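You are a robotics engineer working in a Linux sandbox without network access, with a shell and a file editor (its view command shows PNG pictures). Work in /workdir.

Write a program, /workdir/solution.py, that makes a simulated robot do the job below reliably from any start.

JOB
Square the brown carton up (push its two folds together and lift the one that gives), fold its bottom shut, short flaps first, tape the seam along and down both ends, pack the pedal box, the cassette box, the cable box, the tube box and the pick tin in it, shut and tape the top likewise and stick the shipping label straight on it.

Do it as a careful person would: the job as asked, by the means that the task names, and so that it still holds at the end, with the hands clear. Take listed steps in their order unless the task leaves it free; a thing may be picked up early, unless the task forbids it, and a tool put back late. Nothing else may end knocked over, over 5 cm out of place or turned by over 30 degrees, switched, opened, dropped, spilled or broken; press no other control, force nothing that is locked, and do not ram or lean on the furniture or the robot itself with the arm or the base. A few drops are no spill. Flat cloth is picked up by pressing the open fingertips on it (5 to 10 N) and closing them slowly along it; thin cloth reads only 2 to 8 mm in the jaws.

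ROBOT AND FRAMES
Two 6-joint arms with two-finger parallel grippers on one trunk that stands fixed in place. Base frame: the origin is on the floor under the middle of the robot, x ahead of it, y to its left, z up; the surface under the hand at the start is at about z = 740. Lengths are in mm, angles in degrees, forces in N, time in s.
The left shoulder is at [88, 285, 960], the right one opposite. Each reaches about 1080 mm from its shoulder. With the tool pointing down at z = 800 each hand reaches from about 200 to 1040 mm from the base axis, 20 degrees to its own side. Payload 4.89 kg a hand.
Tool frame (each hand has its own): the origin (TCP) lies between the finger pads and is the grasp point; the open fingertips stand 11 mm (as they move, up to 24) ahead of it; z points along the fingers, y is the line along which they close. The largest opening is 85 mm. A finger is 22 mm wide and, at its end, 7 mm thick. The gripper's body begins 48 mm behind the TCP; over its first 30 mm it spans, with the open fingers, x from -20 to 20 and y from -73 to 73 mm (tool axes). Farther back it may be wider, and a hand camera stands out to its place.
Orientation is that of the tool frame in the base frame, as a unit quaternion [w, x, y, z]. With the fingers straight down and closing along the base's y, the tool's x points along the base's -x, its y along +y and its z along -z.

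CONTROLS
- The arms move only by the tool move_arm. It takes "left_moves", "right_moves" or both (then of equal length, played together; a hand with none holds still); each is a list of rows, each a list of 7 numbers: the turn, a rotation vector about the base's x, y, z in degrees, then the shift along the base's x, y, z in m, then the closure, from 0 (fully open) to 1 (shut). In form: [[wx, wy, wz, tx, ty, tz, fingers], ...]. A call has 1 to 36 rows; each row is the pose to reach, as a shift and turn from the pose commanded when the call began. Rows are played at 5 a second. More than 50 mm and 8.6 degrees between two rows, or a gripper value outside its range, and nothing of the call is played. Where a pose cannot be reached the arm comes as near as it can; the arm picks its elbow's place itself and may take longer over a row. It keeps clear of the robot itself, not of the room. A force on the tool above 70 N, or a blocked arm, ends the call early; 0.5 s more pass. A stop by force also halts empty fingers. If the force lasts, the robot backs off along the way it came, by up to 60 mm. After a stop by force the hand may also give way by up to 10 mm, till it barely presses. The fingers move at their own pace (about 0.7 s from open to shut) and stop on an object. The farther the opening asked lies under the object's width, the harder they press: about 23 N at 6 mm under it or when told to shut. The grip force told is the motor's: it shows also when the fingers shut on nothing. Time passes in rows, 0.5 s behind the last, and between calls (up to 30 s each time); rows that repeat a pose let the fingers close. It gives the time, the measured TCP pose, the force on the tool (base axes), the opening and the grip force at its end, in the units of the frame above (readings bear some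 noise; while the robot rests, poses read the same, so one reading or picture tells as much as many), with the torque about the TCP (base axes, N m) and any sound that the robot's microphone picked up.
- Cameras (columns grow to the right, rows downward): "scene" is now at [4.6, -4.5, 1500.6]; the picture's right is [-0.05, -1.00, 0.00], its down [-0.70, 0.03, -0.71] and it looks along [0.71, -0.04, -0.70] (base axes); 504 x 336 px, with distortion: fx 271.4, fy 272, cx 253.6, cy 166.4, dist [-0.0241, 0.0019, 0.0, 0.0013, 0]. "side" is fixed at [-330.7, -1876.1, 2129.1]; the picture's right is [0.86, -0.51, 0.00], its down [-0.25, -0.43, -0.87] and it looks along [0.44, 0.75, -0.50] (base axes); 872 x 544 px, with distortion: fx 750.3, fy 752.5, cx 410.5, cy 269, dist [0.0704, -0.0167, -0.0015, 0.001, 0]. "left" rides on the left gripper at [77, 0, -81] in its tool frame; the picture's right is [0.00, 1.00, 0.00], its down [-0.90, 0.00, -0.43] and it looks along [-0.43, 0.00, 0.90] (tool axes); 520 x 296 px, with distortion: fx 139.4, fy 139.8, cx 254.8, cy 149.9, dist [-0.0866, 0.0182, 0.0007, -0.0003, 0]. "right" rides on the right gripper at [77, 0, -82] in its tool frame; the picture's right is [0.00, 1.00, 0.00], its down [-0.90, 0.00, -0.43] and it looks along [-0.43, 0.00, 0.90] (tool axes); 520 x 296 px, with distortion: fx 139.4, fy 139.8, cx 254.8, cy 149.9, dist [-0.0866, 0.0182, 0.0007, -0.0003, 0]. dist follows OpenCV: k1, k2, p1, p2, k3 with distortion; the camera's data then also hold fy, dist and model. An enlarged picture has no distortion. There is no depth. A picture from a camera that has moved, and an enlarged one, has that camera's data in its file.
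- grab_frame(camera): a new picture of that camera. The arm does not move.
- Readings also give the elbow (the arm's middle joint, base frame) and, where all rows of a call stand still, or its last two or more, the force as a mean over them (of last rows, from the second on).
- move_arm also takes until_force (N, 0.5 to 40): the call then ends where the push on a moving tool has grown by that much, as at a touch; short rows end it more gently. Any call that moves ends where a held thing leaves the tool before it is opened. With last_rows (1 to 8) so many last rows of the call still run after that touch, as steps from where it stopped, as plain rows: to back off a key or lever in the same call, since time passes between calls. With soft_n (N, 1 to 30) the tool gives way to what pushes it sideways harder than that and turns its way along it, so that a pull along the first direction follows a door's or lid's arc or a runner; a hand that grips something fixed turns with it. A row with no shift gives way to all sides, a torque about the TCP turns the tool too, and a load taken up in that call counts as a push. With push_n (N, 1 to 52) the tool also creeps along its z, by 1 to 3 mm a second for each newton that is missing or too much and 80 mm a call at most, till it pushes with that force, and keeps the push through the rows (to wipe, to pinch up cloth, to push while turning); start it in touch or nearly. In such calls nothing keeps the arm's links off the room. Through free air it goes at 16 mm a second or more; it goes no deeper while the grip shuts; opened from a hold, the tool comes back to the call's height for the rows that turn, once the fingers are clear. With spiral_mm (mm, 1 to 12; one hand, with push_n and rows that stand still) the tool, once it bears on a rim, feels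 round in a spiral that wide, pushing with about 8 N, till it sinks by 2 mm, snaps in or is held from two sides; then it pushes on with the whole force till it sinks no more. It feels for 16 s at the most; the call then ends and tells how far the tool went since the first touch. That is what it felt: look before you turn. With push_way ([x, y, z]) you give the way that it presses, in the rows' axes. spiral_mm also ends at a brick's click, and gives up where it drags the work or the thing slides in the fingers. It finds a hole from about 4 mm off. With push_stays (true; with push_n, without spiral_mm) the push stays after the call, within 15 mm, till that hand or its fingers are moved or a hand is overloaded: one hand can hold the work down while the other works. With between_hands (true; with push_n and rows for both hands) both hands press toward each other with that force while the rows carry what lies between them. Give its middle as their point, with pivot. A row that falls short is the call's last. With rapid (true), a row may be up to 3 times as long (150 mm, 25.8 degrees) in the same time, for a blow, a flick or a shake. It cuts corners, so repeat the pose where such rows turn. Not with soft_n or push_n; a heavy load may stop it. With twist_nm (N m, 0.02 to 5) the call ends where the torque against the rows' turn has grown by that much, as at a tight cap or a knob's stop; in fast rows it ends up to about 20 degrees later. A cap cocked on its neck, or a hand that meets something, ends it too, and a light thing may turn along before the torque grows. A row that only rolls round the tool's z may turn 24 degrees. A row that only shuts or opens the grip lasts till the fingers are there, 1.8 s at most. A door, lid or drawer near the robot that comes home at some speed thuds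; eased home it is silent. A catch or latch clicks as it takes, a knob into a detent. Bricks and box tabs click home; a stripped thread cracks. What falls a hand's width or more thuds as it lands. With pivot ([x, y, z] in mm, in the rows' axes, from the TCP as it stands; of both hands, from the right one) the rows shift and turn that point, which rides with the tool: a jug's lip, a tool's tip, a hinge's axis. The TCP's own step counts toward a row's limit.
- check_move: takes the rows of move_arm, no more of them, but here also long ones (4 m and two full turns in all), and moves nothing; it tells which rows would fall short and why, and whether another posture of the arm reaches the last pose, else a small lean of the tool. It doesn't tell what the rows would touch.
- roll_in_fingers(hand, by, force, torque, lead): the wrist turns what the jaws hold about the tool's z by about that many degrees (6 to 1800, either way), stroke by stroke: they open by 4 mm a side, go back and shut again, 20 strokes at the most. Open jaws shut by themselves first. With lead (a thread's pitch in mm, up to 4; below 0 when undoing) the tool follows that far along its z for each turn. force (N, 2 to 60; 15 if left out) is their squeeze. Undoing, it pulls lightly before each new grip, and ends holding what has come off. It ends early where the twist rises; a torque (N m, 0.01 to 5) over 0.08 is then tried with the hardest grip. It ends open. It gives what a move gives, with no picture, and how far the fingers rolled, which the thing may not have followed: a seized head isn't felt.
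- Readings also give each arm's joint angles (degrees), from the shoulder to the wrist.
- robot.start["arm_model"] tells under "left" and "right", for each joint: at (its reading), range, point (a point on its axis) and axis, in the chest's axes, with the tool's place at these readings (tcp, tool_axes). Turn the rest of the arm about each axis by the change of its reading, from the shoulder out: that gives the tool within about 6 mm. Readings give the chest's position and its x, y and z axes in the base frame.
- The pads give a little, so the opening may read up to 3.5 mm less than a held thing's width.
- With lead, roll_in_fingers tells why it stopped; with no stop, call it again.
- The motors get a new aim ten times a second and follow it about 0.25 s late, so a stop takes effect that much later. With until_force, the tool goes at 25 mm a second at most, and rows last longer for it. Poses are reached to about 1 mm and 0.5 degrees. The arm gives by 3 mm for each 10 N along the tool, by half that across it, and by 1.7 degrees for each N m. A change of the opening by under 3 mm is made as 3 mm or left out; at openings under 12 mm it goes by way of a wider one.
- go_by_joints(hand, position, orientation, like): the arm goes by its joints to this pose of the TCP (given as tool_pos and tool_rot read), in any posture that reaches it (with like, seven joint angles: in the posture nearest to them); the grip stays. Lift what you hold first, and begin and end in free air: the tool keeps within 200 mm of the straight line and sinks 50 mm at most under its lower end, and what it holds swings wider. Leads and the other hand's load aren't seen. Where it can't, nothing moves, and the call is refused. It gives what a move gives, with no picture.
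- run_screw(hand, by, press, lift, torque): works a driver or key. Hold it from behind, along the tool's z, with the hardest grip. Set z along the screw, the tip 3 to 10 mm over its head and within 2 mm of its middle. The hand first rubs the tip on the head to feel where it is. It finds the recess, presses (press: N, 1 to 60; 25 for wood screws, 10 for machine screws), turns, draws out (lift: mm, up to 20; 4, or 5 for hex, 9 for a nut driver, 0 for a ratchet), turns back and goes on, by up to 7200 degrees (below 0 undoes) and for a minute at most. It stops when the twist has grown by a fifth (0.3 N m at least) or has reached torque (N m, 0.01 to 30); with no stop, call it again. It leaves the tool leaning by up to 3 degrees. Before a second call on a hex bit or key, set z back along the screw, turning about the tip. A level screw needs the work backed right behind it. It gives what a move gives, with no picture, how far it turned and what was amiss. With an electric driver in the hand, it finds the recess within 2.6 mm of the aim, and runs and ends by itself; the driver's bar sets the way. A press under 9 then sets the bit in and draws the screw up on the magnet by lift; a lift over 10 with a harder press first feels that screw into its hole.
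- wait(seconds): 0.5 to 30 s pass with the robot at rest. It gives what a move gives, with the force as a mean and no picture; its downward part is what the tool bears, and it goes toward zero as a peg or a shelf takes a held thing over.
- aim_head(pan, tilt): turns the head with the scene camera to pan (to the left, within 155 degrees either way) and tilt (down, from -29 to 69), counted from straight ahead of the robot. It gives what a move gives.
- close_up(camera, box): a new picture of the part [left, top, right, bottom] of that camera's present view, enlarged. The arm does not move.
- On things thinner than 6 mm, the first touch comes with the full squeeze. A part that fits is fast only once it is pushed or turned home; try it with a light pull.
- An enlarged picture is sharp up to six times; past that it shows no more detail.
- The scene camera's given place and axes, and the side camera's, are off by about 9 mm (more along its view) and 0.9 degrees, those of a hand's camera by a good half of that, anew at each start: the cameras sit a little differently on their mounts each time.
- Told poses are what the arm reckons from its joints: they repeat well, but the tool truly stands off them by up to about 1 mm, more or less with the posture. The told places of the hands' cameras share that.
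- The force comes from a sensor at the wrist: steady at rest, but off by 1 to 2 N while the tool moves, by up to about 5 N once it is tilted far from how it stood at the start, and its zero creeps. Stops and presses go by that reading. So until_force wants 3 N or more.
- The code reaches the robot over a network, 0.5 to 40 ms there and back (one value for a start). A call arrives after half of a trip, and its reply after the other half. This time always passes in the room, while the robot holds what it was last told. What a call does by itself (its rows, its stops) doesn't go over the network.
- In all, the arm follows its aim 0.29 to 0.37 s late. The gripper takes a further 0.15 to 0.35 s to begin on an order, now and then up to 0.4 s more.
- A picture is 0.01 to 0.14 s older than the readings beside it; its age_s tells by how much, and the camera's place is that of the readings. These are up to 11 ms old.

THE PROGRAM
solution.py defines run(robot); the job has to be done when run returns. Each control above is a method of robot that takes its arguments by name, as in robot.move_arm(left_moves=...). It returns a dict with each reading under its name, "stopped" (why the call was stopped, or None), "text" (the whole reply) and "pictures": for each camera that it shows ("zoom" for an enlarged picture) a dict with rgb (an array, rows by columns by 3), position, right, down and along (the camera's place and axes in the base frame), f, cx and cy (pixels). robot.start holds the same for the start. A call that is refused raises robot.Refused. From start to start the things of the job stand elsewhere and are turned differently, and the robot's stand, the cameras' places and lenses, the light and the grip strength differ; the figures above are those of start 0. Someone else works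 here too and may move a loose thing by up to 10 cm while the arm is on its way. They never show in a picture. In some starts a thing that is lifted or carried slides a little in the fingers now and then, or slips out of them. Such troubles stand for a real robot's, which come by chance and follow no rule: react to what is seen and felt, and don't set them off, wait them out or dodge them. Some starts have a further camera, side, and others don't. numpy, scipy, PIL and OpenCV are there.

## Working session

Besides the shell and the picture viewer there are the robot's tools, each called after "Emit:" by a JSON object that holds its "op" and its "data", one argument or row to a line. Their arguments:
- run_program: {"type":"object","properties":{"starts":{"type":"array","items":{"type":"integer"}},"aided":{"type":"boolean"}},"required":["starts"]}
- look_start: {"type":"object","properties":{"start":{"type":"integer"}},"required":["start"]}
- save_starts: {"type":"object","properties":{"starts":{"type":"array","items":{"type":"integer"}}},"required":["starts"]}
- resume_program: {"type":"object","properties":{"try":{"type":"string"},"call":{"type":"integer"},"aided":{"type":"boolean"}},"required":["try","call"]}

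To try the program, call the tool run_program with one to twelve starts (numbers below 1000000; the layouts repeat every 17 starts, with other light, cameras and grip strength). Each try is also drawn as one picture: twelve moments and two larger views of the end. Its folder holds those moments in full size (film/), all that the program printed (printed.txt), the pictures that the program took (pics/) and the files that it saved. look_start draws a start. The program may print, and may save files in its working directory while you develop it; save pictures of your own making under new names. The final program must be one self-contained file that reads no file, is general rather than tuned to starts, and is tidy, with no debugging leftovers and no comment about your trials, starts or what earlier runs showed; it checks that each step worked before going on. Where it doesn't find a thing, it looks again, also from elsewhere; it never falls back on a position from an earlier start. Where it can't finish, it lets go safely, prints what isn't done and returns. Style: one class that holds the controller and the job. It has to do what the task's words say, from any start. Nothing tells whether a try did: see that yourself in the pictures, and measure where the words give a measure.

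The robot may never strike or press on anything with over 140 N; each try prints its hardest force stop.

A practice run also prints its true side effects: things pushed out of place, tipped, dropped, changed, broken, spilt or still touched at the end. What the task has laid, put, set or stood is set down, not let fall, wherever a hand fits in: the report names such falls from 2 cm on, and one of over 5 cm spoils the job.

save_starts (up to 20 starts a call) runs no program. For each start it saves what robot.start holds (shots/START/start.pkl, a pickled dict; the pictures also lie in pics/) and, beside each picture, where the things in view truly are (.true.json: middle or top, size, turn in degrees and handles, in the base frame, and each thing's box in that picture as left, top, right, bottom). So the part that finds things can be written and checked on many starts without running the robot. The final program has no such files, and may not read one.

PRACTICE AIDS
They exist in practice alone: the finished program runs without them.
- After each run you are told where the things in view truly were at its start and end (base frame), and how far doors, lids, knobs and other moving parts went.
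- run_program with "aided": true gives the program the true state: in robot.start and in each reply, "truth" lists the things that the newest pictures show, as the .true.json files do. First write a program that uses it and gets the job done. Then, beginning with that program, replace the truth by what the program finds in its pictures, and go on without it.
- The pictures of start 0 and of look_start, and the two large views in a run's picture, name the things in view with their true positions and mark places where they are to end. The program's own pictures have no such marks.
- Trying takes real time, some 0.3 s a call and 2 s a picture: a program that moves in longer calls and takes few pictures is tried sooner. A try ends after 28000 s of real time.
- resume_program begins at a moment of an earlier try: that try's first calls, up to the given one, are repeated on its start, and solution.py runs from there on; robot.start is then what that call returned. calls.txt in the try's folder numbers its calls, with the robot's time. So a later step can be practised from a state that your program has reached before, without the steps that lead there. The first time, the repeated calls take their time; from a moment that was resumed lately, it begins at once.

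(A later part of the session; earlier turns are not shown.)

```bash
cd /workdir && cat src/2_robot.py
```

```text
class CartonPacker:
    """The controller of both arms, and the job."""

    def __init__(self, robot):
        self.robot, self.state = robot, robot.start
        self.table = 740.0
        self.aim = {hand: self.pose(hand) for hand in SIDE}
        self.heard, self.loads = "", {}
        self.lenses, self.gains = {}, {}
        self.mounts = {camera: np.zeros(6) for camera in (SCENE, LEFT, RIGHT)}
        self.places, self.height, self.hold = {}, 0.0, None
        self.sights = {item.name: Sight(lambda view, _, item=item: spot_item(view, item, self.places.get(GUN)),
                                        300, 0.72, LEFT, AREAS) for item in ITEMS}
        self.sights.update({
            LABEL: Sight(lambda view, _: spot_block(view, "white", [LABEL_SIZE], LABEL_LEVEL),
                         340, 0.75, RIGHT, AREAS[::-1]),
            GUN: Sight(lambda view, _: spot_gun(view, self.places.get(GUN)), 560, 0.6, RIGHT, AREAS[::-1]),
            FLAT: Sight(spot_flat_carton, 620, 0.4, RIGHT, AREAS[[1, 0, 2]]),
            CARTON: Sight(self.spot_carton, 560, 0.5, RIGHT, ())})

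    # -------------------------------------------------------------------------------------- motion

    def call(self, control, **arguments):
        reply = getattr(self.robot, control)(**arguments)
        if "left_tool_pos" in reply:
            self.state = reply
        self.heard += " ".join(row for row in reply["text"].splitlines() if "heard" in row)
        return reply

    def pose(self, hand):
        w, x, y, z = self.state[hand + "_tool_rot"]
        return Pose(vec(*self.state[hand + "_tool_pos"]) - Z * self.table,
                    Rotation.from_quat([x, y, z, w]).as_matrix(), self.state[hand + "_grip_width"])

    def force(self, hand):
        return vec(*self.state[hand + "_wrist_force"])

    def settle(self, *hands):
        """Count the next moves from where the hands are."""
        for hand in hands:
            self.aim[hand] = self.pose(hand)._replace(opening=self.aim[hand].opening)

    def rows(self, hand, poses):
        p, R, _ = self.aim[hand]
        return [[*rotvec(pose.R @ R.T).tolist(), *((pose.p - p) / 1000).tolist(),
                 float(np.clip(1 - pose.opening / OPEN, 0, 1))] for pose in poses]

    def move(self, left=(), right=(), frame=None, step=45.0, turn=8.0, **stops):
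        """Take the hands through their way points, pair by pair. False if a touch ended the move."""
        ways = {hand: [placed(frame, pose) for pose in way]
                for hand, way in ((LEFT, left), (RIGHT, right)) if way}
        paths = {hand: [self.aim[hand]] for hand in ways}
        for index in range(max(map(len, ways.values()))):
            legs = {hand: (paths[hand][-1], completed(way[min(index, len(way) - 1)], paths[hand][-1]))
                    for hand, way in ways.items()}
            count = int(np.ceil(max(max(distance(*leg) / step, angle_between(*leg) / turn, 1)
                                    for leg in legs.values()) - 1e-6))
            for hand, leg in legs.items():
                paths[hand] += [between(*leg, (row + 1) / count) for row in range(count)]
        for first in range(1, len(paths[next(iter(ways))]), 36):
            part = {hand: path[first:first + 36] for hand, path in paths.items()}
            rows = {hand + "_moves": self.rows(hand, poses) for hand, poses in part.items()}
            stopped = self.call("move_arm", **rows, **stops)["stopped"]
            self.aim.update({hand: poses[-1] for hand, poses in part.items()})
            short = [hand for hand in ways if distance(self.pose(hand), self.aim[hand]) > 15
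                     or angle_between(self.pose(hand), self.aim[hand]) > 6]
            if stopped or short:
                self.settle(*ways)
                if stopped and "left the tool" in stopped:
                    for hand in ways:
                        if hand in self.loads and f"{hand} hand" in stopped:
                            raise LookupError(f"the {self.loads.pop(hand)} slipped out of the fingers")
                    # Fingers that only rested on something have come off it.
                    row = first + int(re.search(r"row (\d+)", stopped)[1]) - 1
                    return self.move(**{hand: path[row:] for hand, path in paths.items()}, step=step, turn=turn, **stops)
                if stopped and stops:
                    return False
                raise RuntimeError(stopped or f"the {short[0]} arm does not reach")
        return True

    def go(self, hand, *way, **options):
        return self.move(**{hand: way}, **options)

    def off(self, hand, shift):
        """The hand's present aim, shifted."""
        return shifted(self.aim[hand], shift)

    def grip(self, opening, *hands):
        self.move(**{hand: [Pose(opening=opening)] * 4 for hand in hands})

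    def let_go(self, hand, opening):
        self.loads.pop(hand, None)
        self.grip(opening, hand)

    def bear(self, hand, direction, force, unloaded, stiffness, travel):
        """Shift the hand along a direction until it pushes with about that force; gives the shift."""
        shift = 0.0
        for _ in range(6):
            missing = force - (unloaded - self.force(hand)) @ direction
            change = np.clip(shift + missing / stiffness, -travel, travel) - shift
            if abs(missing) < 0.15 * force or abs(change) < 0.3:
                break
            self.go(hand, self.off(hand, direction * change), Pose())
            shift += change
        return shift

    def park(self, *hands):
        """Up, and out of the scene camera's way."""
        self.move(**{hand: [Pose(vec(*self.aim[hand].p[:2], max(self.aim[hand].p[2], TRAVEL - 40))),
                            Pose(vec(600, 560 * SIDE[hand], TRAVEL + 30), down()), Pose()] for hand in hands})
        self.settle(*hands)

    # ------------------------------------------------------------------------------------- looking

    def view_of(self, picture):
        return View(picture["rgb"].astype(np.float32), vec(*picture["position"]) - Z * self.table,
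                    np.column_stack([picture[axis] for axis in ("right", "down", "along")]),
                    picture["f"], vec(picture["cx"], picture["cy"]))

    def look(self, camera, point, span):
        """A close-up about so wide around a point, in balanced colours."""
        if camera != SCENE or camera not in self.lenses:
            self.lenses[camera] = self.view_of(self.call("grab_frame", camera=camera)["pictures"][camera])
        whole = remounted(self.lenses[camera], self.mounts[camera])
        size = vec(*whole.rgb.shape[1::-1])
        half = size / 2 * min(1.0, whole.f * span / max(1.0, (point - whole.origin) @ whole.axes[:, 2]) / size[0])
        middle = np.clip(project(whole, point), half, size - half)
        box = [round(edge) for edge in (*(middle - half), *(middle + half))]
        view = self.view_of(self.call("close_up", camera=camera, box=box)["pictures"]["zoom"])
        wood = view.rgb[coloured(view.rgb, "wood")]
        if camera not in self.gains and len(wood) > 5000:
            self.gains[camera] = (WOOD / np.median(wood, 0)).astype(np.float32)
        return remounted(view._replace(rgb=view.rgb * self.gains.get(camera, 1)), self.mounts[camera])

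    def glance(self, name, camera=SCENE, point=None, width=0):
        """One look for a thing, by default where it was last; its place or None."""
        spot, span, least_fit, _, _ = self.sights[name]
        point = self.places[name].p if point is None else point
        found = spot(self.look(camera, point, max(width, span)), point)
        if found and width > span:
            found = spot(self.look(camera, found.place.p, span), found.place.p)
        if found and found.fit > least_fit:
            self.places[name] = found.place
            return found.place
        return None

    def find(self, name):
        """Look for a thing where it was last, then all over the table, then with a hand's camera."""
        _, _, _, hand, areas = self.sights[name]
        last = [self.places[name].p] if name in self.places else []
        place = self.glance(name) if last else None
        for camera, point in product((SCENE, hand), (*last, *areas)):
            if place:
                break
            if camera == hand:
                self.park(hand)
                self.go(hand, Pose(reachable(hand, vec(*point[:2], TRAVEL + 30))), Pose())
            place = self.glance(name, camera, point, 700)
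        if not place:
            raise RuntimeError(f"the {name} is nowhere to be seen")
        return place

    def approach(self, name, hover, *hands):
        """Bring hands near a thing, anew if it is moved meanwhile; gives its place."""
        place = self.find(name)
        for _ in range(4):
            hover(place)
            seen = self.glance(name)
            if seen and same_place(seen, place):
                self.places[name] = place
                return place
            self.park(*hands)
            place, before = self.find(name), place
            if same_place(place, before):
                hover(place)
                return place
        raise RuntimeError(f"the {name} does not stay in its place")

    def spot_carton(self, view, point):
        """The erected carton, as high as it stands now."""
        near = Place(vec(*point[:2], self.height / 2), self.places[CARTON].yaw)
        size = (2 * HALF_WIDTH, 2 * HALF_LENGTH, self.height)
        found = spot_box(view, near, size, 24, 6)
        if found.fit < 0.6:
            found = spot_box(view, near, size, 114, 30)
        return found._replace(place=Place(vec(*found.place.p[:2], 0), found.place.yaw))

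    def survey(self):
        """Get the cameras and the table's height right."""
        self.park(LEFT, RIGHT)
        self.call("aim_head", pan=0, tilt=46)
        self.look(SCENE, AREAS[1], 900)
        self.find(GUN)
        self.calibrate()
        if abs(self.feel_table()) > 3:
            self.calibrate()
        self.gun_home = self.find(GUN)

    def feel_table(self):
        """Correct the table's height by a light touch beside the flat carton; gives the correction."""
        carton, (room, _, edge) = self.find(FLAT), self.map_table()
        spots = at(carton, outline(FLAT_HALF_WIDTH + 40, FLAT_HALF_LENGTH + 40, 10))
        spots = spots[spots[:, 0] > edge + 30]
        spot = spots[np.argmax(np.minimum(room(spots), 90) - np.linalg.norm(spots - AREAS[1], axis=1) / 3)]
        hand = LEFT if spot[1] > 0 else RIGHT
        self.go(hand, tips_at(reachable(hand, spot + Z * 200), down()), tips_at(spot + Z * 60, down()), Pose())
        unloaded = self.force(hand)
        if self.go(hand, tips_at(spot - Z * 40, down()), step=10, until_force=4):
            raise RuntimeError("the table was not felt")
        self.bear(hand, -Z, 5, unloaded, 1.5, 8)
        correction = self.pose(hand).p[2] - tip_reach(SHUT)
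        self.park(hand)
        self.table += correction
        self.settle(LEFT, RIGHT)
        self.lenses.clear()
        return correction

    def map_table(self):
        """How far points are from all things but the carton, and from the tall ones; the table's front edge."""
        gun, label = self.find(GUN), self.find(LABEL)
        discs = [(at(gun, (x, 0, 0)), 14) for x in range(-55, 80, 15)]
        discs += [(at(gun, GUN_HUB), 55), (at(gun, GUN_ROLLER), 20), (label.p, 85)]
        view = self.look(SCENE, AREAS[1], 1100)
        tall = np.any([coloured(view.rgb, colour) for colour in COLOURS], 0)
        return (room_around(view, tall | coloured(view.rgb, "white"), discs), room_around(view, tall, discs),
                front_edge(view))

    def landmarks(self):
        """Printed level patches for each hand's camera, as the scene camera sees them."""
        label = self.find(LABEL)
        return {LEFT: [(shifted(self.find(item.name), Z * item.size[2] / 2), vec(*item.size[:2]) / 2 - 3)
                       for item in ITEMS],
                RIGHT: [(Place(at(label, (x, 0, 0)), label.yaw), vec(30, 40)) for x in (-35, 35)]}

    def calibrate(self):
        """Find how the cameras sit on their mounts, by comparing their views of the same print."""
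        for _ in range(3):
            self.mounts = {camera: np.zeros(6) for camera in self.mounts}
            marks = self.landmarks()
            middles = {hand: np.mean([patch.p for patch, _ in marks[hand]], 0) for hand in SIDE}
            spans = {LEFT: 400, RIGHT: 300}
            anchors = {hand: self.look(SCENE, middles[hand], spans[hand]) for hand in SIDE}
            views = {hand: [] for hand in SIDE}
            for yaw, height, aside in ((-90, 220, 60), (0, 170, 0), (90, 120, -30)):
                self.move(**{hand: [Pose(reachable(hand, middle - down(yaw) @ vec(50, aside, 0)) + Z * height,
                                         down(yaw), OPEN), Pose()] for hand, middle in middles.items()})
                for hand in SIDE:
                    views[hand].append(self.look(hand, middles[hand], spans[hand] * (height + 100) / 280))
            self.park(LEFT, RIGHT)
            again = self.landmarks()
            if all(distance(old[0], new[0]) < 6 for hand in SIDE for old, new in zip(marks[hand], again[hand])):
                mounts = mount_errors(marks, anchors, views)
                self.note("mounts", mounts and np.concatenate(list(mounts.values())))
                if mounts:
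                    self.mounts = mounts
                    return
        raise RuntimeError("the cameras do not agree")
```

```bash
cd /workdir && cat src/3_job.py
```

```text
    # --------------------------------------------------------------------------- squaring it up

    def plan_spots(self):
        """Where there is room to square the carton up, and where to work on it afterwards."""
        room, tall_room, edge = self.map_table()
        rim = outline(FLAT_HALF_WIDTH, FLAT_HALF_LENGTH, 20)
        ends = np.array([Y, -Y])

        def squaring_cost(state):
            place = Place(vec(*state[:2], 0), state[2])
            folds = at(place, ends * FLAT_HALF_LENGTH)
            walls = at(place, ends * HALF_LENGTH + vec(-30, 0, 0))
            return (10 * cramped(room(at(place, rim)), 12) + cramped(room(folds), 35) + cramped(tall_room(folds), 75)
                    + cramped(tall_room(walls), 90) + 5 * cramped(folds[:, 0], edge + 70)
                    + 5 * cramped(state[0], edge + 95) + np.sum(((state - vec(705, 0, 0)) / vec(7, 9, 2)) ** 2))

        def working_cost(state):
            middle = vec(*state, 0)
            walls = np.vstack([at(Place(middle, yaw), ends * HALF_LENGTH) for yaw in (0, 25, WORK_YAW)])
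            return (cramped(room(middle), 155) + cramped(tall_room(walls), 80) + cramped(state[0], edge + 100)
                    + np.sum(((state - vec(705, -15)) / vec(4, 3)) ** 2))

        squaring = min(product(range(660, 781, 10), range(-100, 101, 10), range(-20, 21, 5)),
                       key=lambda state: squaring_cost(vec(*state)))
        working = min(product(range(670, 741, 5), range(-50, 41, 5)), key=lambda state: working_cost(vec(*state)))
        return Place(vec(*squaring[:2], 0), squaring[2]), vec(*working), lambda place: (
            20 * cramped(room(at(place, rim)), 12) + cramped(place.p[0], edge + 100))

    def slide_flat_carton(self, goal, crowding):
        """Slide and turn the flat carton under two fingertips, stroke by stroke."""
        for _ in range(7):
            place = self.find(FLAT)
            if distance(place, goal) < 15 and abs(wrap(place.yaw - goal.yaw)) < 5:
                return
            stroke = sliding_route(place, goal, crowding)[:8]
            skew = (stroke[-1].yaw + place.yaw) / 2

            def on_top(spot, hand, height):
                point = at(Place(spot.p, spot.yaw - skew), (0, 105 * SIDE[hand], height))
                return touching(point, -Z, rot(X, -15 * SIDE[hand]) @ down())

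            self.move(**{hand: [Pose(reachable(hand, on_top(place, hand, 200).p), opening=SHUT),
                                on_top(place, hand, 45), Pose()] for hand in SIDE})
            seen = self.glance(FLAT)
            if not seen or same_place(seen, place):
                unloaded = {hand: self.force(hand) for hand in SIDE}
                self.move(**{hand: [on_top(place, hand, 10), Pose()] for hand in SIDE}, step=12)
                heights = {hand: 10 - self.bear(hand, -Z, 7, unloaded[hand], 2.5, 6) for hand in SIDE}
                self.move(**{hand: [on_top(spot, hand, heights[hand]) for spot in stroke] for hand in SIDE}, step=15)
                self.move(**{hand: [self.off(hand, Z * 60)] for hand in SIDE})
            self.park(LEFT, RIGHT)
        raise RuntimeError("the flat carton does not slide into place")

    def push_folds(self, flat, firmness):
        """Push the folds together until the right one rises, and follow it up."""
        self.move(frame=flat, step=20, **{hand: [on_fold(hand, FLAT_HALF_LENGTH + 10, 8)] for hand in SIDE})
        self.move([on_fold(LEFT, FLAT_HALF_LENGTH + gap, 4) for gap in (10, -2)],
                  [on_fold(RIGHT, FLAT_HALF_LENGTH + gap, 7) for gap in (10, -2)], flat, step=4)
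        left, right = [], []
        for angle, squeeze in ((8, 4 + firmness), (16, 8 + firmness), (26, 4), (35, 2), (45, 1.5), (55, 1), (65, 0),
                               (75, 0), (90, 0)):
            y, lean = FLAT_HALF_LENGTH - 74 * (1 - cos(angle)) - squeeze, np.interp(angle, (45, 85), (15, 40))
            left.append(on_fold(LEFT, y, 4 + 14 * (sin(lean) - sin(15)), lean))
            right.append(on_fold(RIGHT, y, 2 + 148 * sin(angle), np.interp(angle, (35, 90), (15, 60))))
        self.move(left, right, flat, step=10)

    def take_by_end_walls(self, flat):
        """Change to a hold on both end walls without letting the carton fold up again."""
        self.hold = Hold(*flat.p[:2], flat.yaw, LYING, -60, 115)
        outward = rot(Z, flat.yaw) @ Y
        self.go(LEFT, self.off(LEFT, outward * 15 + Z * 40), step=20)
        self.go(LEFT, shifted(on_end_wall(LEFT, LYING, -60, 136), Z * 10)._replace(opening=SHUT),
                on_end_wall(LEFT, LYING, -60, 124), on_end_wall(LEFT, LYING, -60, 115), frame=flat, step=20)
        middle, high = vec(0, -116, LYING), Z * 60
        first, upright = on_fold(RIGHT, 0, 0, 60), on_end_wall(RIGHT, LYING, 0, 0)
        corner = rot(Y, -60) @ X * 42
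        way = [touching(middle + high, Y, between(first, upright, share).R) for share in np.linspace(0, 1, 13)]
        way += [touching(middle + high + (corner - high) * share, Y, rot(Y, -60 * share) @ upright.R)
                for share in np.linspace(0, 1, 9)[1:]]
        way += [touching(middle + corner * (1 - share), Y, rot(Y, -60) @ upright.R, OPEN * share)
                for share in np.linspace(0, 1, 7)[1:]]
        self.go(RIGHT, *way, frame=flat, step=8, turn=8.5)
        self.carry(gap=110)

    def hold_poses(self, hold):
        frame = Place(vec(hold.x, hold.y, 0), hold.yaw)
        return {hand: placed(frame, on_end_wall(hand, hold.level, hold.pitch, hold.gap)) for hand in SIDE}

    def carry(self, step=20, **changes):
        """Move the hands as one pair on the carton's end walls."""
        start, self.hold = vec(*self.hold), self.hold._replace(**changes)
        turn = np.abs(vec(*self.hold) - start)[[2, 4]].sum()
        holds = np.linspace(start, self.hold, int(turn / 7.5) + 2)[1:]
        poses = [self.hold_poses(Hold(*hold)) for hold in holds]
        self.move(**{hand: [pair[hand] for pair in poses] for hand in SIDE}, step=step)

    def squeeze(self):
        """The force with which the hands press the carton between them."""
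        return (self.force(LEFT) - self.force(RIGHT)) @ rot(Z, self.hold.yaw) @ Y / 2

    def seize(self, pitch):
        """With the hands beside the end walls: pitch them and take hold."""
        self.carry(pitch=pitch, gap=140)
        idle = self.squeeze()
        self.carry(gap=110)
        if self.squeeze() - idle < 3:
            raise RuntimeError("the carton is not between the hands")

    def set_down(self, level):
        self.carry(level=level + 8)
        self.carry(level=level, step=4)
        self.carry(gap=120, step=6)
        self.carry(gap=140)

    def tip_over(self, level, x, y):
        """Turn the held carton by a quarter in the air, its near side upward."""
        self.carry(level=level)
        self.carry(x=x, y=y, yaw=0, pitch=30)

    def swing_to_work(self, level):
        """Turn the standing carton to the heading at which it is worked on."""
        self.seize(-20)
        self.carry(level=level + 6)
        self.carry(yaw=WORK_YAW)
        self.set_down(level)
        self.places[CARTON] = Place(vec(self.hold.x, self.hold.y, 0), WORK_YAW)
        self.height, self.hold = level + HINGE + 2, None

    def overfold(self, angle):
        """Shear the held carton past square, so that its creases spring back to square."""
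        shears = np.linspace(0, angle, 9)
        poses, axes = self.hold_poses(self.hold), rot(Z, self.hold.yaw)
        self.move(step=12, **{hand: [shifted(poses[hand], axes @ vec(sin(shear), cos(shear) - 1, 0) * 110 * SIDE[hand])
                                     for shear in (*shears[1:], *shears[-2::-1])] for hand in SIDE})

    def square_up(self):
        """From the flat carton to a square one that stands bottom up."""
        for firmness in (0, 2, 3):
            goal, self.work_spot, crowding = self.plan_spots()
            self.slide_flat_carton(goal, crowding)
            flat = self.approach(FLAT, lambda place: self.move(frame=place, **{
                hand: [on_fold(hand, FLAT_HALF_LENGTH + 10, z) for z in (150, 60, 60)] for hand in SIDE}), LEFT, RIGHT)
            self.push_folds(flat, firmness)
            self.take_by_end_walls(flat)
            if self.is_square(flat):
                break
            self.carry(gap=190, step=8)
            self.hold = None
            self.park(LEFT, RIGHT)
        else:
            raise RuntimeError("the carton does not open")
        self.tip_over(157, *self.work_spot)
        self.overfold(52)
        self.set_down(BOTTOM_UP)
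        self.swing_to_work(BOTTOM_UP)

    def is_square(self, flat):
        lying = shifted(flat, Z * LYING)
        size = (2 * FLAT_HALF_WIDTH, 2 * HALF_LENGTH, 2 * HALF_WIDTH)
        found = spot_box(self.look(SCENE, lying.p, 560), lying, size, 12, 3)
        self.note("square", found.place.p - lying.p, found.place.yaw - flat.yaw, found.fit, self.squeeze())
        return found.fit > 0.35 and self.squeeze() > 2

    def turn_upright(self):
        """Two quarter turns, from bottom up to bottom down."""
        def hover(place):
            self.hold = Hold(*place.p[:2], place.yaw, BOTTOM_UP + 130, -60, 140)
            self.move(**{hand: [pose] for hand, pose in self.hold_poses(self.hold).items()})

        place = self.approach(CARTON, hover, LEFT, RIGHT)
        self.carry(x=place.p[0], y=place.p[1], yaw=place.yaw, level=BOTTOM_UP, step=40)
        for over, level in ((157, LYING), (110, UPRIGHT + 2)):
            self.seize(-60)
            self.tip_over(over, *self.work_spot)
            self.set_down(level)
        self.swing_to_work(UPRIGHT + 2)
        self.height -= 2
        self.park(LEFT, RIGHT)
        self.find(CARTON)

    # ---------------------------------------------------------------------------------- the flaps

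    def fold_short_flaps(self, frame, hinge):
        """Crease both short flaps, then hold them shut: the right hand lies across one, the left presses the other."""
        def creasing(hand, angle, back=0.0, up=0.0):
            side = -SIDE[hand]
            lean = 40 if hand == LEFT else np.interp(angle, (0, 60), (0, 10))
            point, inward = on_flap(vec(0, 110 * side, hinge), Y * side, angle, 62)
            return touching(point + vec(0, back * side, up) + inward * angle / 45, inward,
                            rot(X, -lean * side) @ down(-90 * side), 40)

        def across(angle, lean, up=0.0):
            point, _ = on_flap(vec(33, 110, hinge), Y, angle, 63)
            return tips_at(point + vec(0, 2 * cos(angle), up), rot(X, -lean) @ down(180), OPEN, (0, -46))

        def pressing(angle, back=0.0, up=0.0):
            point, inward = on_flap(vec(-6, -110, hinge), -Y, angle, 58)
            return touching(point + vec(0, -back, up) + inward * angle / 30, inward, rot(X, 55) @ down(90))

        self.move(frame=frame, **{hand: [creasing(hand, 0, 22), creasing(hand, 0, 10)] for hand in SIDE})
        self.move(frame=frame, step=15, **{hand: [creasing(hand, angle) for angle in range(0, 101, 10)] for hand in SIDE})
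        easing = {hand: [creasing(hand, angle) for angle in (80, 60, 40)] + [creasing(hand, 30, 10, 25)] for hand in SIDE}
        self.move(easing[LEFT] + [pressing(35, 10, 35), pressing(35)],
                  easing[RIGHT] + [across(35, 0, 35), across(35, 0)], frame, step=30)
        angles = range(40, 91, 10)
        self.move([pressing(angle) for angle in (*angles, 99)],
                  [across(angle, min(14, 0.7 * (angle - 35))) for angle in (*angles, 94)]
                  + [across(94 + 3 * share, 14 - 14 * share) for share in (0.25, 0.5, 0.75, 1)], frame, step=15)

    def fold_long_flaps(self, frame, hinge, splayed):
        """Fold the far long flap with the left hand, then the near one with the right. False if one jams."""
        def on_far(angle, y=-42.0, back=0.0):
            point, inward = on_flap(vec(-74, y, hinge + CARD), -X, angle, np.interp(angle, (0, 30), (68, 62)))
            return touching(point - X * back + inward * angle / 30, inward, rot(Y, -25) @ rot(X, 30) @ down(90))

        def on_near(angle, back=0.0, up=0.0):
            point, _ = on_flap(vec(74, 30, hinge + CARD), X, angle, np.interp(angle, (0, 60), (65, 56)))
            return tips_at(point + vec(back - 18, 0, up), rot(X, -25) @ down(-90), 36, (11, 0))

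        along = rot(Z, frame.yaw) @ Y
        self.go(LEFT, self.off(LEFT, Z * 35 - along * 45), self.off(LEFT, Z * 40 - along * 90),
                *(placed(frame, pose) for pose in (on_far(0, -160, 30), on_far(0, back=25), on_far(0, back=5))))
        angles = (0, 5, 10, 15, *range(20, 91, 10))
        if not self.move([placed(frame, on_far(angle)) for angle in angles],
                         [self.off(RIGHT, -Z * np.interp(angle, (0, 40), (0, 6))) for angle in angles],
                         step=15, until_force=14):
            return False
        self.note("long1")
        self.move([self.off(LEFT, -Z * 7)], [self.off(RIGHT, Z * 100), placed(frame, on_near(-splayed, 12, 50)),
                                            placed(frame, on_near(-splayed, 12))])
        self.note("B presses")
        return self.go(RIGHT, *(on_near(angle) for angle in (*range(-splayed, 91, 10), 94)),
                       frame=frame, step=15, until_force=15)

    def shut(self, level, splayed):
        """Fold the upper flaps shut, the short ones first; the left hand is left holding them."""
        def hover(place):
            self.move(frame=place, left=[Pose(vec(0, 190, level + 190), rot(X, -40) @ down(-90), 40)],
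                      right=[Pose(vec(0, -170, level + 190), down(90), 40)])

        for _ in range(3):
            self.height = level + HINGE + 2
            place = self.approach(CARTON, hover, LEFT, RIGHT)
            from_behind = Place(place.p, place.yaw + 180)
            self.fold_short_flaps(from_behind, level + HINGE)
            self.note("short flaps")
            if self.fold_long_flaps(from_behind, level + HINGE, splayed):
                self.note("long2")
                self.height = level + LID
                axes = rot(Z, place.yaw)
                self.go(LEFT, self.off(LEFT, axes @ vec(0, 10, 25)), placed(place, on_seam(self.height, 17)), step=20)
                unloaded = self.force(LEFT)
                self.go(LEFT, on_seam(self.height, -3), frame=place, step=10)
                self.go(RIGHT, self.off(RIGHT, axes @ vec(0, -15, 30)), self.off(RIGHT, axes @ vec(-150, -40, 70)))
                self.go(RIGHT, Pose(vec(600, -420, TRAVEL), down(90)))
                self.note("held", unloaded - self.force(LEFT))
                self.note("held", self.bear(LEFT, -Z, 15, unloaded, 2.0, 6), unloaded - self.force(LEFT))
                if self.glance(CARTON):
                    return
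            self.park(LEFT, RIGHT)
        raise RuntimeError("the flaps do not go shut")

    def splay_near_flap(self):
        """Bend the near long flap outward, out of the packing hand's way, while the far one is held."""
        def astride(hand, angle=0.0, up=0.0, opening=30.0):
            side, swing = SIDE[hand], rot(Y, SIDE[hand] * angle)
            hinge = vec(74 * side, 35 * side, UPRIGHT + HINGE + CARD)
            return Pose(hinge + swing @ vec(2 * side, 0, 69 + up), swing @ down(-90 * side), opening)

        place = self.approach(CARTON, lambda seen: self.move(
            frame=seen, **{hand: [astride(hand, up=90), astride(hand, up=55)] for hand in SIDE}), LEFT, RIGHT)
        self.move([astride(LEFT)], [astride(RIGHT)], place, step=20)
        self.grip(SHUT, LEFT, RIGHT)
        self.go(RIGHT, *(astride(RIGHT, angle, 0, SHUT) for angle in (*np.linspace(0, 75, 11), 66, 56, 47, 38)), frame=place)
        self.grip(30, RIGHT)
        self.go(RIGHT, astride(RIGHT, 38, 65), frame=place)
        self.grip(30, LEFT)
        self.go(LEFT, astride(LEFT, up=65), frame=place)
        self.park(LEFT, RIGHT)

    # ------------------------------------------------------------------------------------- taping

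    def turn_gun(self, goal_of):
        """Slide the tape gun round on the table, from where it is found to the place that follows from that."""
        def upright(place, up=0.0):
            return placed(place, Pose(vec(25, 0, 2 + up), down()))

        place = self.approach(GUN, lambda seen: self.go(
            RIGHT, upright(seen, 230)._replace(opening=45), upright(seen, 90), Pose()), RIGHT)
        self.go(RIGHT, upright(place), step=20)
        self.grip(8, RIGHT)
        self.places[GUN] = goal_of(place)
        self.go(RIGHT, upright(self.places[GUN]), step=12, turn=4)
        self.grip(45, RIGHT)
        self.go(RIGHT, self.off(RIGHT, Z * 230))

    def take_gun(self):
        """Grip the tape gun and lift it."""
        def hover(place):
            if wrist_slack(place) < 10:
                self.turn_gun(within_wrist_range)
                place = self.find(GUN)
            grip = placed(place, gun_grip())
            self.go(RIGHT, Pose(grip.p + Z * 220, down(90), 45), shifted(grip, Z * 110), Pose())

        grip = placed(self.approach(GUN, hover, RIGHT), gun_grip())
        self.go(RIGHT, shifted(grip, Z * 45))
        self.go(RIGHT, grip, step=15)
        self.grip(8, RIGHT)
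        if not 12 < self.pose(RIGHT).opening < 28:
            raise RuntimeError("the tape gun's handle is not in the fingers")
        self.loads[RIGHT] = GUN
        self.go(RIGHT, self.off(RIGHT, Z * 70), step=15)
        self.go(RIGHT, self.off(RIGHT, Z * 110))
        return gun_grip()

    def put_gun_back(self):
        grip = placed(self.places[GUN], gun_grip())
        self.go(RIGHT, self.off(RIGHT, Z * 130), Pose(grip.p + Z * 300), shifted(grip, Z * 200), shifted(grip, Z * 25))
        self.go(RIGHT, shifted(grip, -Z * 10), step=5, until_force=4)
        self.let_go(RIGHT, 50)
        self.go(RIGHT, shifted(grip, Z * 110), Pose(grip.p + Z * 220, down(90)))
        self.park(RIGHT)

    def tidy_gun(self):
        if not same_place(self.find(GUN), self.gun_home):
            self.turn_gun(lambda _: self.gun_home)
            self.park(RIGHT)

    def run_tape(self, grip):
        """One strip: up the far end wall, along the seam and down the near end wall, where it is cut."""
        place, top = self.places[CARTON], self.height
        along = rot(Z, place.yaw) @ Y

        def roll(*way, **options):
            return self.go(RIGHT, *(with_roller_at(grip, y, top + z, lean) for y, z, lean in way), frame=place, **options)

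        roll((-165, 40, -5), (-165, -20, -5), (-145, -53, -5), step=30, turn=6)
        unloaded = self.force(RIGHT)
        roll((-124, -53, -5), step=6)
        place = shifted(place, along * (self.bear(RIGHT, along, 6.5, unloaded, 0.6, 12) - 2))
        self.note("far wall", (unloaded - self.force(RIGHT)) @ rot(Z, place.yaw), (place.p - self.places[CARTON].p) @ along)
        roll((-122, -4, -5), step=10)
        roll((-127, 2, -5), (-126, 11, -5), (-118, 19, -5), (-105, 19, -5), (-105, 19, -5), step=6)
        unloaded = self.force(RIGHT)
        roll((-105, 12, -5), step=4)
        grip = shifted(grip, X * self.bear(RIGHT, -Z, 7, unloaded, 2.5, 12))
        self.note("top", (unloaded - self.force(RIGHT)) @ rot(Z, place.yaw), grip.p)
        done = roll((-20, 12, 0), step=10, until_force=8)
        self.note("mid", done, (unloaded - self.force(RIGHT)) @ rot(Z, place.yaw))
        self.go(LEFT, self.off(LEFT, Z * 20 + along * 10), placed(place, beside_seam(top, 22)))
        idle = self.force(LEFT)
        self.go(LEFT, beside_seam(top, -5), frame=place, step=6)
        self.note("side hold", self.bear(LEFT, -Z, 15, idle, 2.0, 6), idle - self.force(LEFT))
        done = roll((60, 10.5, 25), (104, 9, 42), step=12)
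        self.note("end", done, (unloaded - self.force(RIGHT)) @ rot(Z, place.yaw))
        roll((114, 12, 46), (124, 11, 52), (133, 6, 58), (133, -6, 58), step=6)
        unloaded = self.force(RIGHT)
        roll((124, -8, 58), step=6)
        place = shifted(place, -along * (self.bear(RIGHT, -along, 7, unloaded, 0.8, 14) - 2))
        self.note("near wall", (unloaded - self.force(RIGHT)) @ rot(Z, place.yaw), (place.p - self.places[CARTON].p) @ along)
        roll((122, -51, 58), step=6)
        self.note("down", (unloaded - self.force(RIGHT)) @ rot(Z, place.yaw))
        roll((122, -51, 50), turn=3)
        self.heard = ""
        for lean in range(47, 31, -3):
            roll((122, -51, lean), turn=1.5)
            if "snap" in self.heard:
                break
        else:
            raise RuntimeError("the tape does not tear off")
        self.note("cut", lean, (unloaded - self.force(RIGHT)) @ rot(Z, place.yaw))
        roll((150, -48, lean + 3), step=10)
        self.go(LEFT, self.off(LEFT, vec(30, 60, 60)))
        self.park(LEFT)

    def tape(self):
        self.run_tape(self.take_gun())
        self.put_gun_back()
        place = self.find(CARTON)
        self.note("tape", tape_cover(self.look(SCENE, place.p + Z * self.height / 2, 480), place, self.height))

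    # ------------------------------------------------------------------------------------ packing

    def pick(self, item):
        _, width, height = item.size

        def over(place, up):
            return tips_at(place.p + Z * (height / 2 - item.depth + up), down(wrap(place.yaw, 180)), width)._replace(
                opening=width + 16)

        def hover(place):
            self.go(LEFT, over(place, 0)._replace(p=reachable(LEFT, vec(*place.p[:2], 220))),
                    over(place, item.depth + 60), Pose())

        place = self.approach(item.name, hover, LEFT)
        self.go(LEFT, over(place, item.depth + 8))
        if not self.go(LEFT, over(place, 0), step=10, until_force=8):
            return False
        self.grip(width - 8, LEFT)
        self.loads[LEFT] = item.name
        self.go(LEFT, self.off(LEFT, Z * 20), step=10)
        return abs(self.pose(LEFT).opening - width) < 5

    def stow(self, item, carton):
        _, width, height = item.size
        R = rot(X, item.lean) @ down()
        low_edge = np.sign(item.lean) * width / 2
        goal = tips_at(vec(6 if item.lean else 12, item.along - low_edge, item.on) - R @ vec(0, -low_edge, height - item.depth),
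                       R, width)._replace(opening=None)
        entry = shifted(goal, R[:, 2] * (275 - goal.p[2]) / R[2, 2])
        self.go(LEFT, self.off(LEFT, Z * 80), Pose(reachable(LEFT, vec(*self.aim[LEFT].p[:2], 275))), placed(carton, entry))
        self.go(LEFT, shifted(goal, -R[:, 2] * 25), frame=carton, step=30)
        self.go(LEFT, shifted(goal, -Z * 6), frame=carton, step=8, until_force=4)
        self.note(item.name, self.pose(LEFT).p - placed(carton, goal).p)
        self.let_go(LEFT, width + 8)
        self.go(LEFT, shifted(goal, -R[:, 2] * 40), frame=carton, step=10)
        self.go(LEFT, entry, frame=carton)
        self.park(LEFT)

    def pack(self):
        self.splay_near_flap()
        for item in ITEMS:
            for _ in range(5):
                try:
                    if self.pick(item):
                        self.stow(item, self.glance(CARTON) or self.places[CARTON])
                        break
                except LookupError as slip:
                    print(slip)
                self.let_go(LEFT, item.size[1] + 16)
                self.park(LEFT)
            else:
                raise RuntimeError(f"the {item.name} cannot be picked up")

    # ---------------------------------------------------------------------------------- the label

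    def take_label(self):
        """Pinch the label where it stands out over the feeder's edge, and lift it off."""
        def pinch(back=0.0, up=0.0):
            R = pinching(0, 25)
            return tips_at(vec(-65, 0, 2 + up) - R[:, 2] * back, R)._replace(opening=24)

        def hover(place):
            self.go(RIGHT, Pose(reachable(RIGHT, at(place, (-140, 0, 220))), down(place.yaw - 90), 24),
                    placed(place, pinch(60, 60)), Pose())

        place = self.approach(LABEL, hover, RIGHT)
        self.go(RIGHT, pinch(45), frame=place)
        self.go(RIGHT, pinch(), frame=place, step=10)
        self.grip(SHUT, RIGHT)
        self.go(RIGHT, self.off(RIGHT, rot(Z, place.yaw) @ vec(-17, 0, 170)), step=8)

    def stick_label(self):
        """Let the label's far end touch, lay the rest down over it, let go and dab it on."""
        self.take_label()
        carton, top, R = self.find(CARTON), self.height + 2, pinching(90, 45)

        def laying(y, height, opening=SHUT):
            return tips_at(vec(-36, y, top + height), R)._replace(opening=opening)

        def dabbing(y, height):
            return tips_at(vec(-36, y, top + height), rot(X, -15) @ down(-90))

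        self.go(RIGHT, Pose(vec(650, -400, TRAVEL), pinching(50, 45)), Pose(vec(700, -200, TRAVEL), pinching(100, 45)),
                placed(carton, laying(25, 160)), step=25, turn=5)
        self.go(RIGHT, laying(25, 123), *(laying(80 - 136 * cos(angle), 136 * sin(angle)) for angle in (50, 35, 20, 5)),
                frame=carton, step=8)
        self.go(LEFT, dabbing(50, 100), dabbing(50, 15), frame=carton)
        unloaded = self.force(LEFT)
        self.go(LEFT, dabbing(50, -2), frame=carton, step=5)
        depth = -2 - self.bear(LEFT, -Z, 8, unloaded, 2.0, 6)
        self.go(RIGHT, *[laying(-56, 14, 12)] * 4, laying(-90, 18, 12), frame=carton, step=5)
        self.go(RIGHT, laying(-120, 80, 12), frame=carton)
        self.go(RIGHT, Pose(vec(700, -300, TRAVEL), pinching(100, 45)))
        self.park(RIGHT)
        for y in (68, 25, 0, -25, -48, -68):
            self.go(LEFT, self.off(LEFT, Z * 14), placed(carton, dabbing(y, 12)))
            self.go(LEFT, dabbing(y, depth), Pose(), frame=carton, step=6)
        self.park(LEFT)
        carton = self.find(CARTON)
        found = spot_block(self.look(SCENE, carton.p + Z * top, 420), "white", [LABEL_SIZE], self.height)
        self.note("label", found and ((found.place.p - carton.p) @ rot(Z, carton.yaw), wrap(found.place.yaw - carton.yaw - 90, 180), found.fit))

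    # ------------------------------------------------------------------------------------ the job

    def note(self, *values):
        pass

    def steps(self):
        return [("look the table over", self.survey),
                ("square the carton up", self.square_up),
                ("fold the bottom shut", lambda: self.shut(BOTTOM_UP, 0)),
                ("tape the bottom", self.tape),
                ("turn the carton upright", self.turn_upright),
                ("pack the five things", self.pack),
                ("fold the top shut", lambda: self.shut(UPRIGHT, 40)),
                ("tape the top", self.tape),
                ("put the tape gun back", self.tidy_gun),
                ("stick the label on", self.stick_label)]
```

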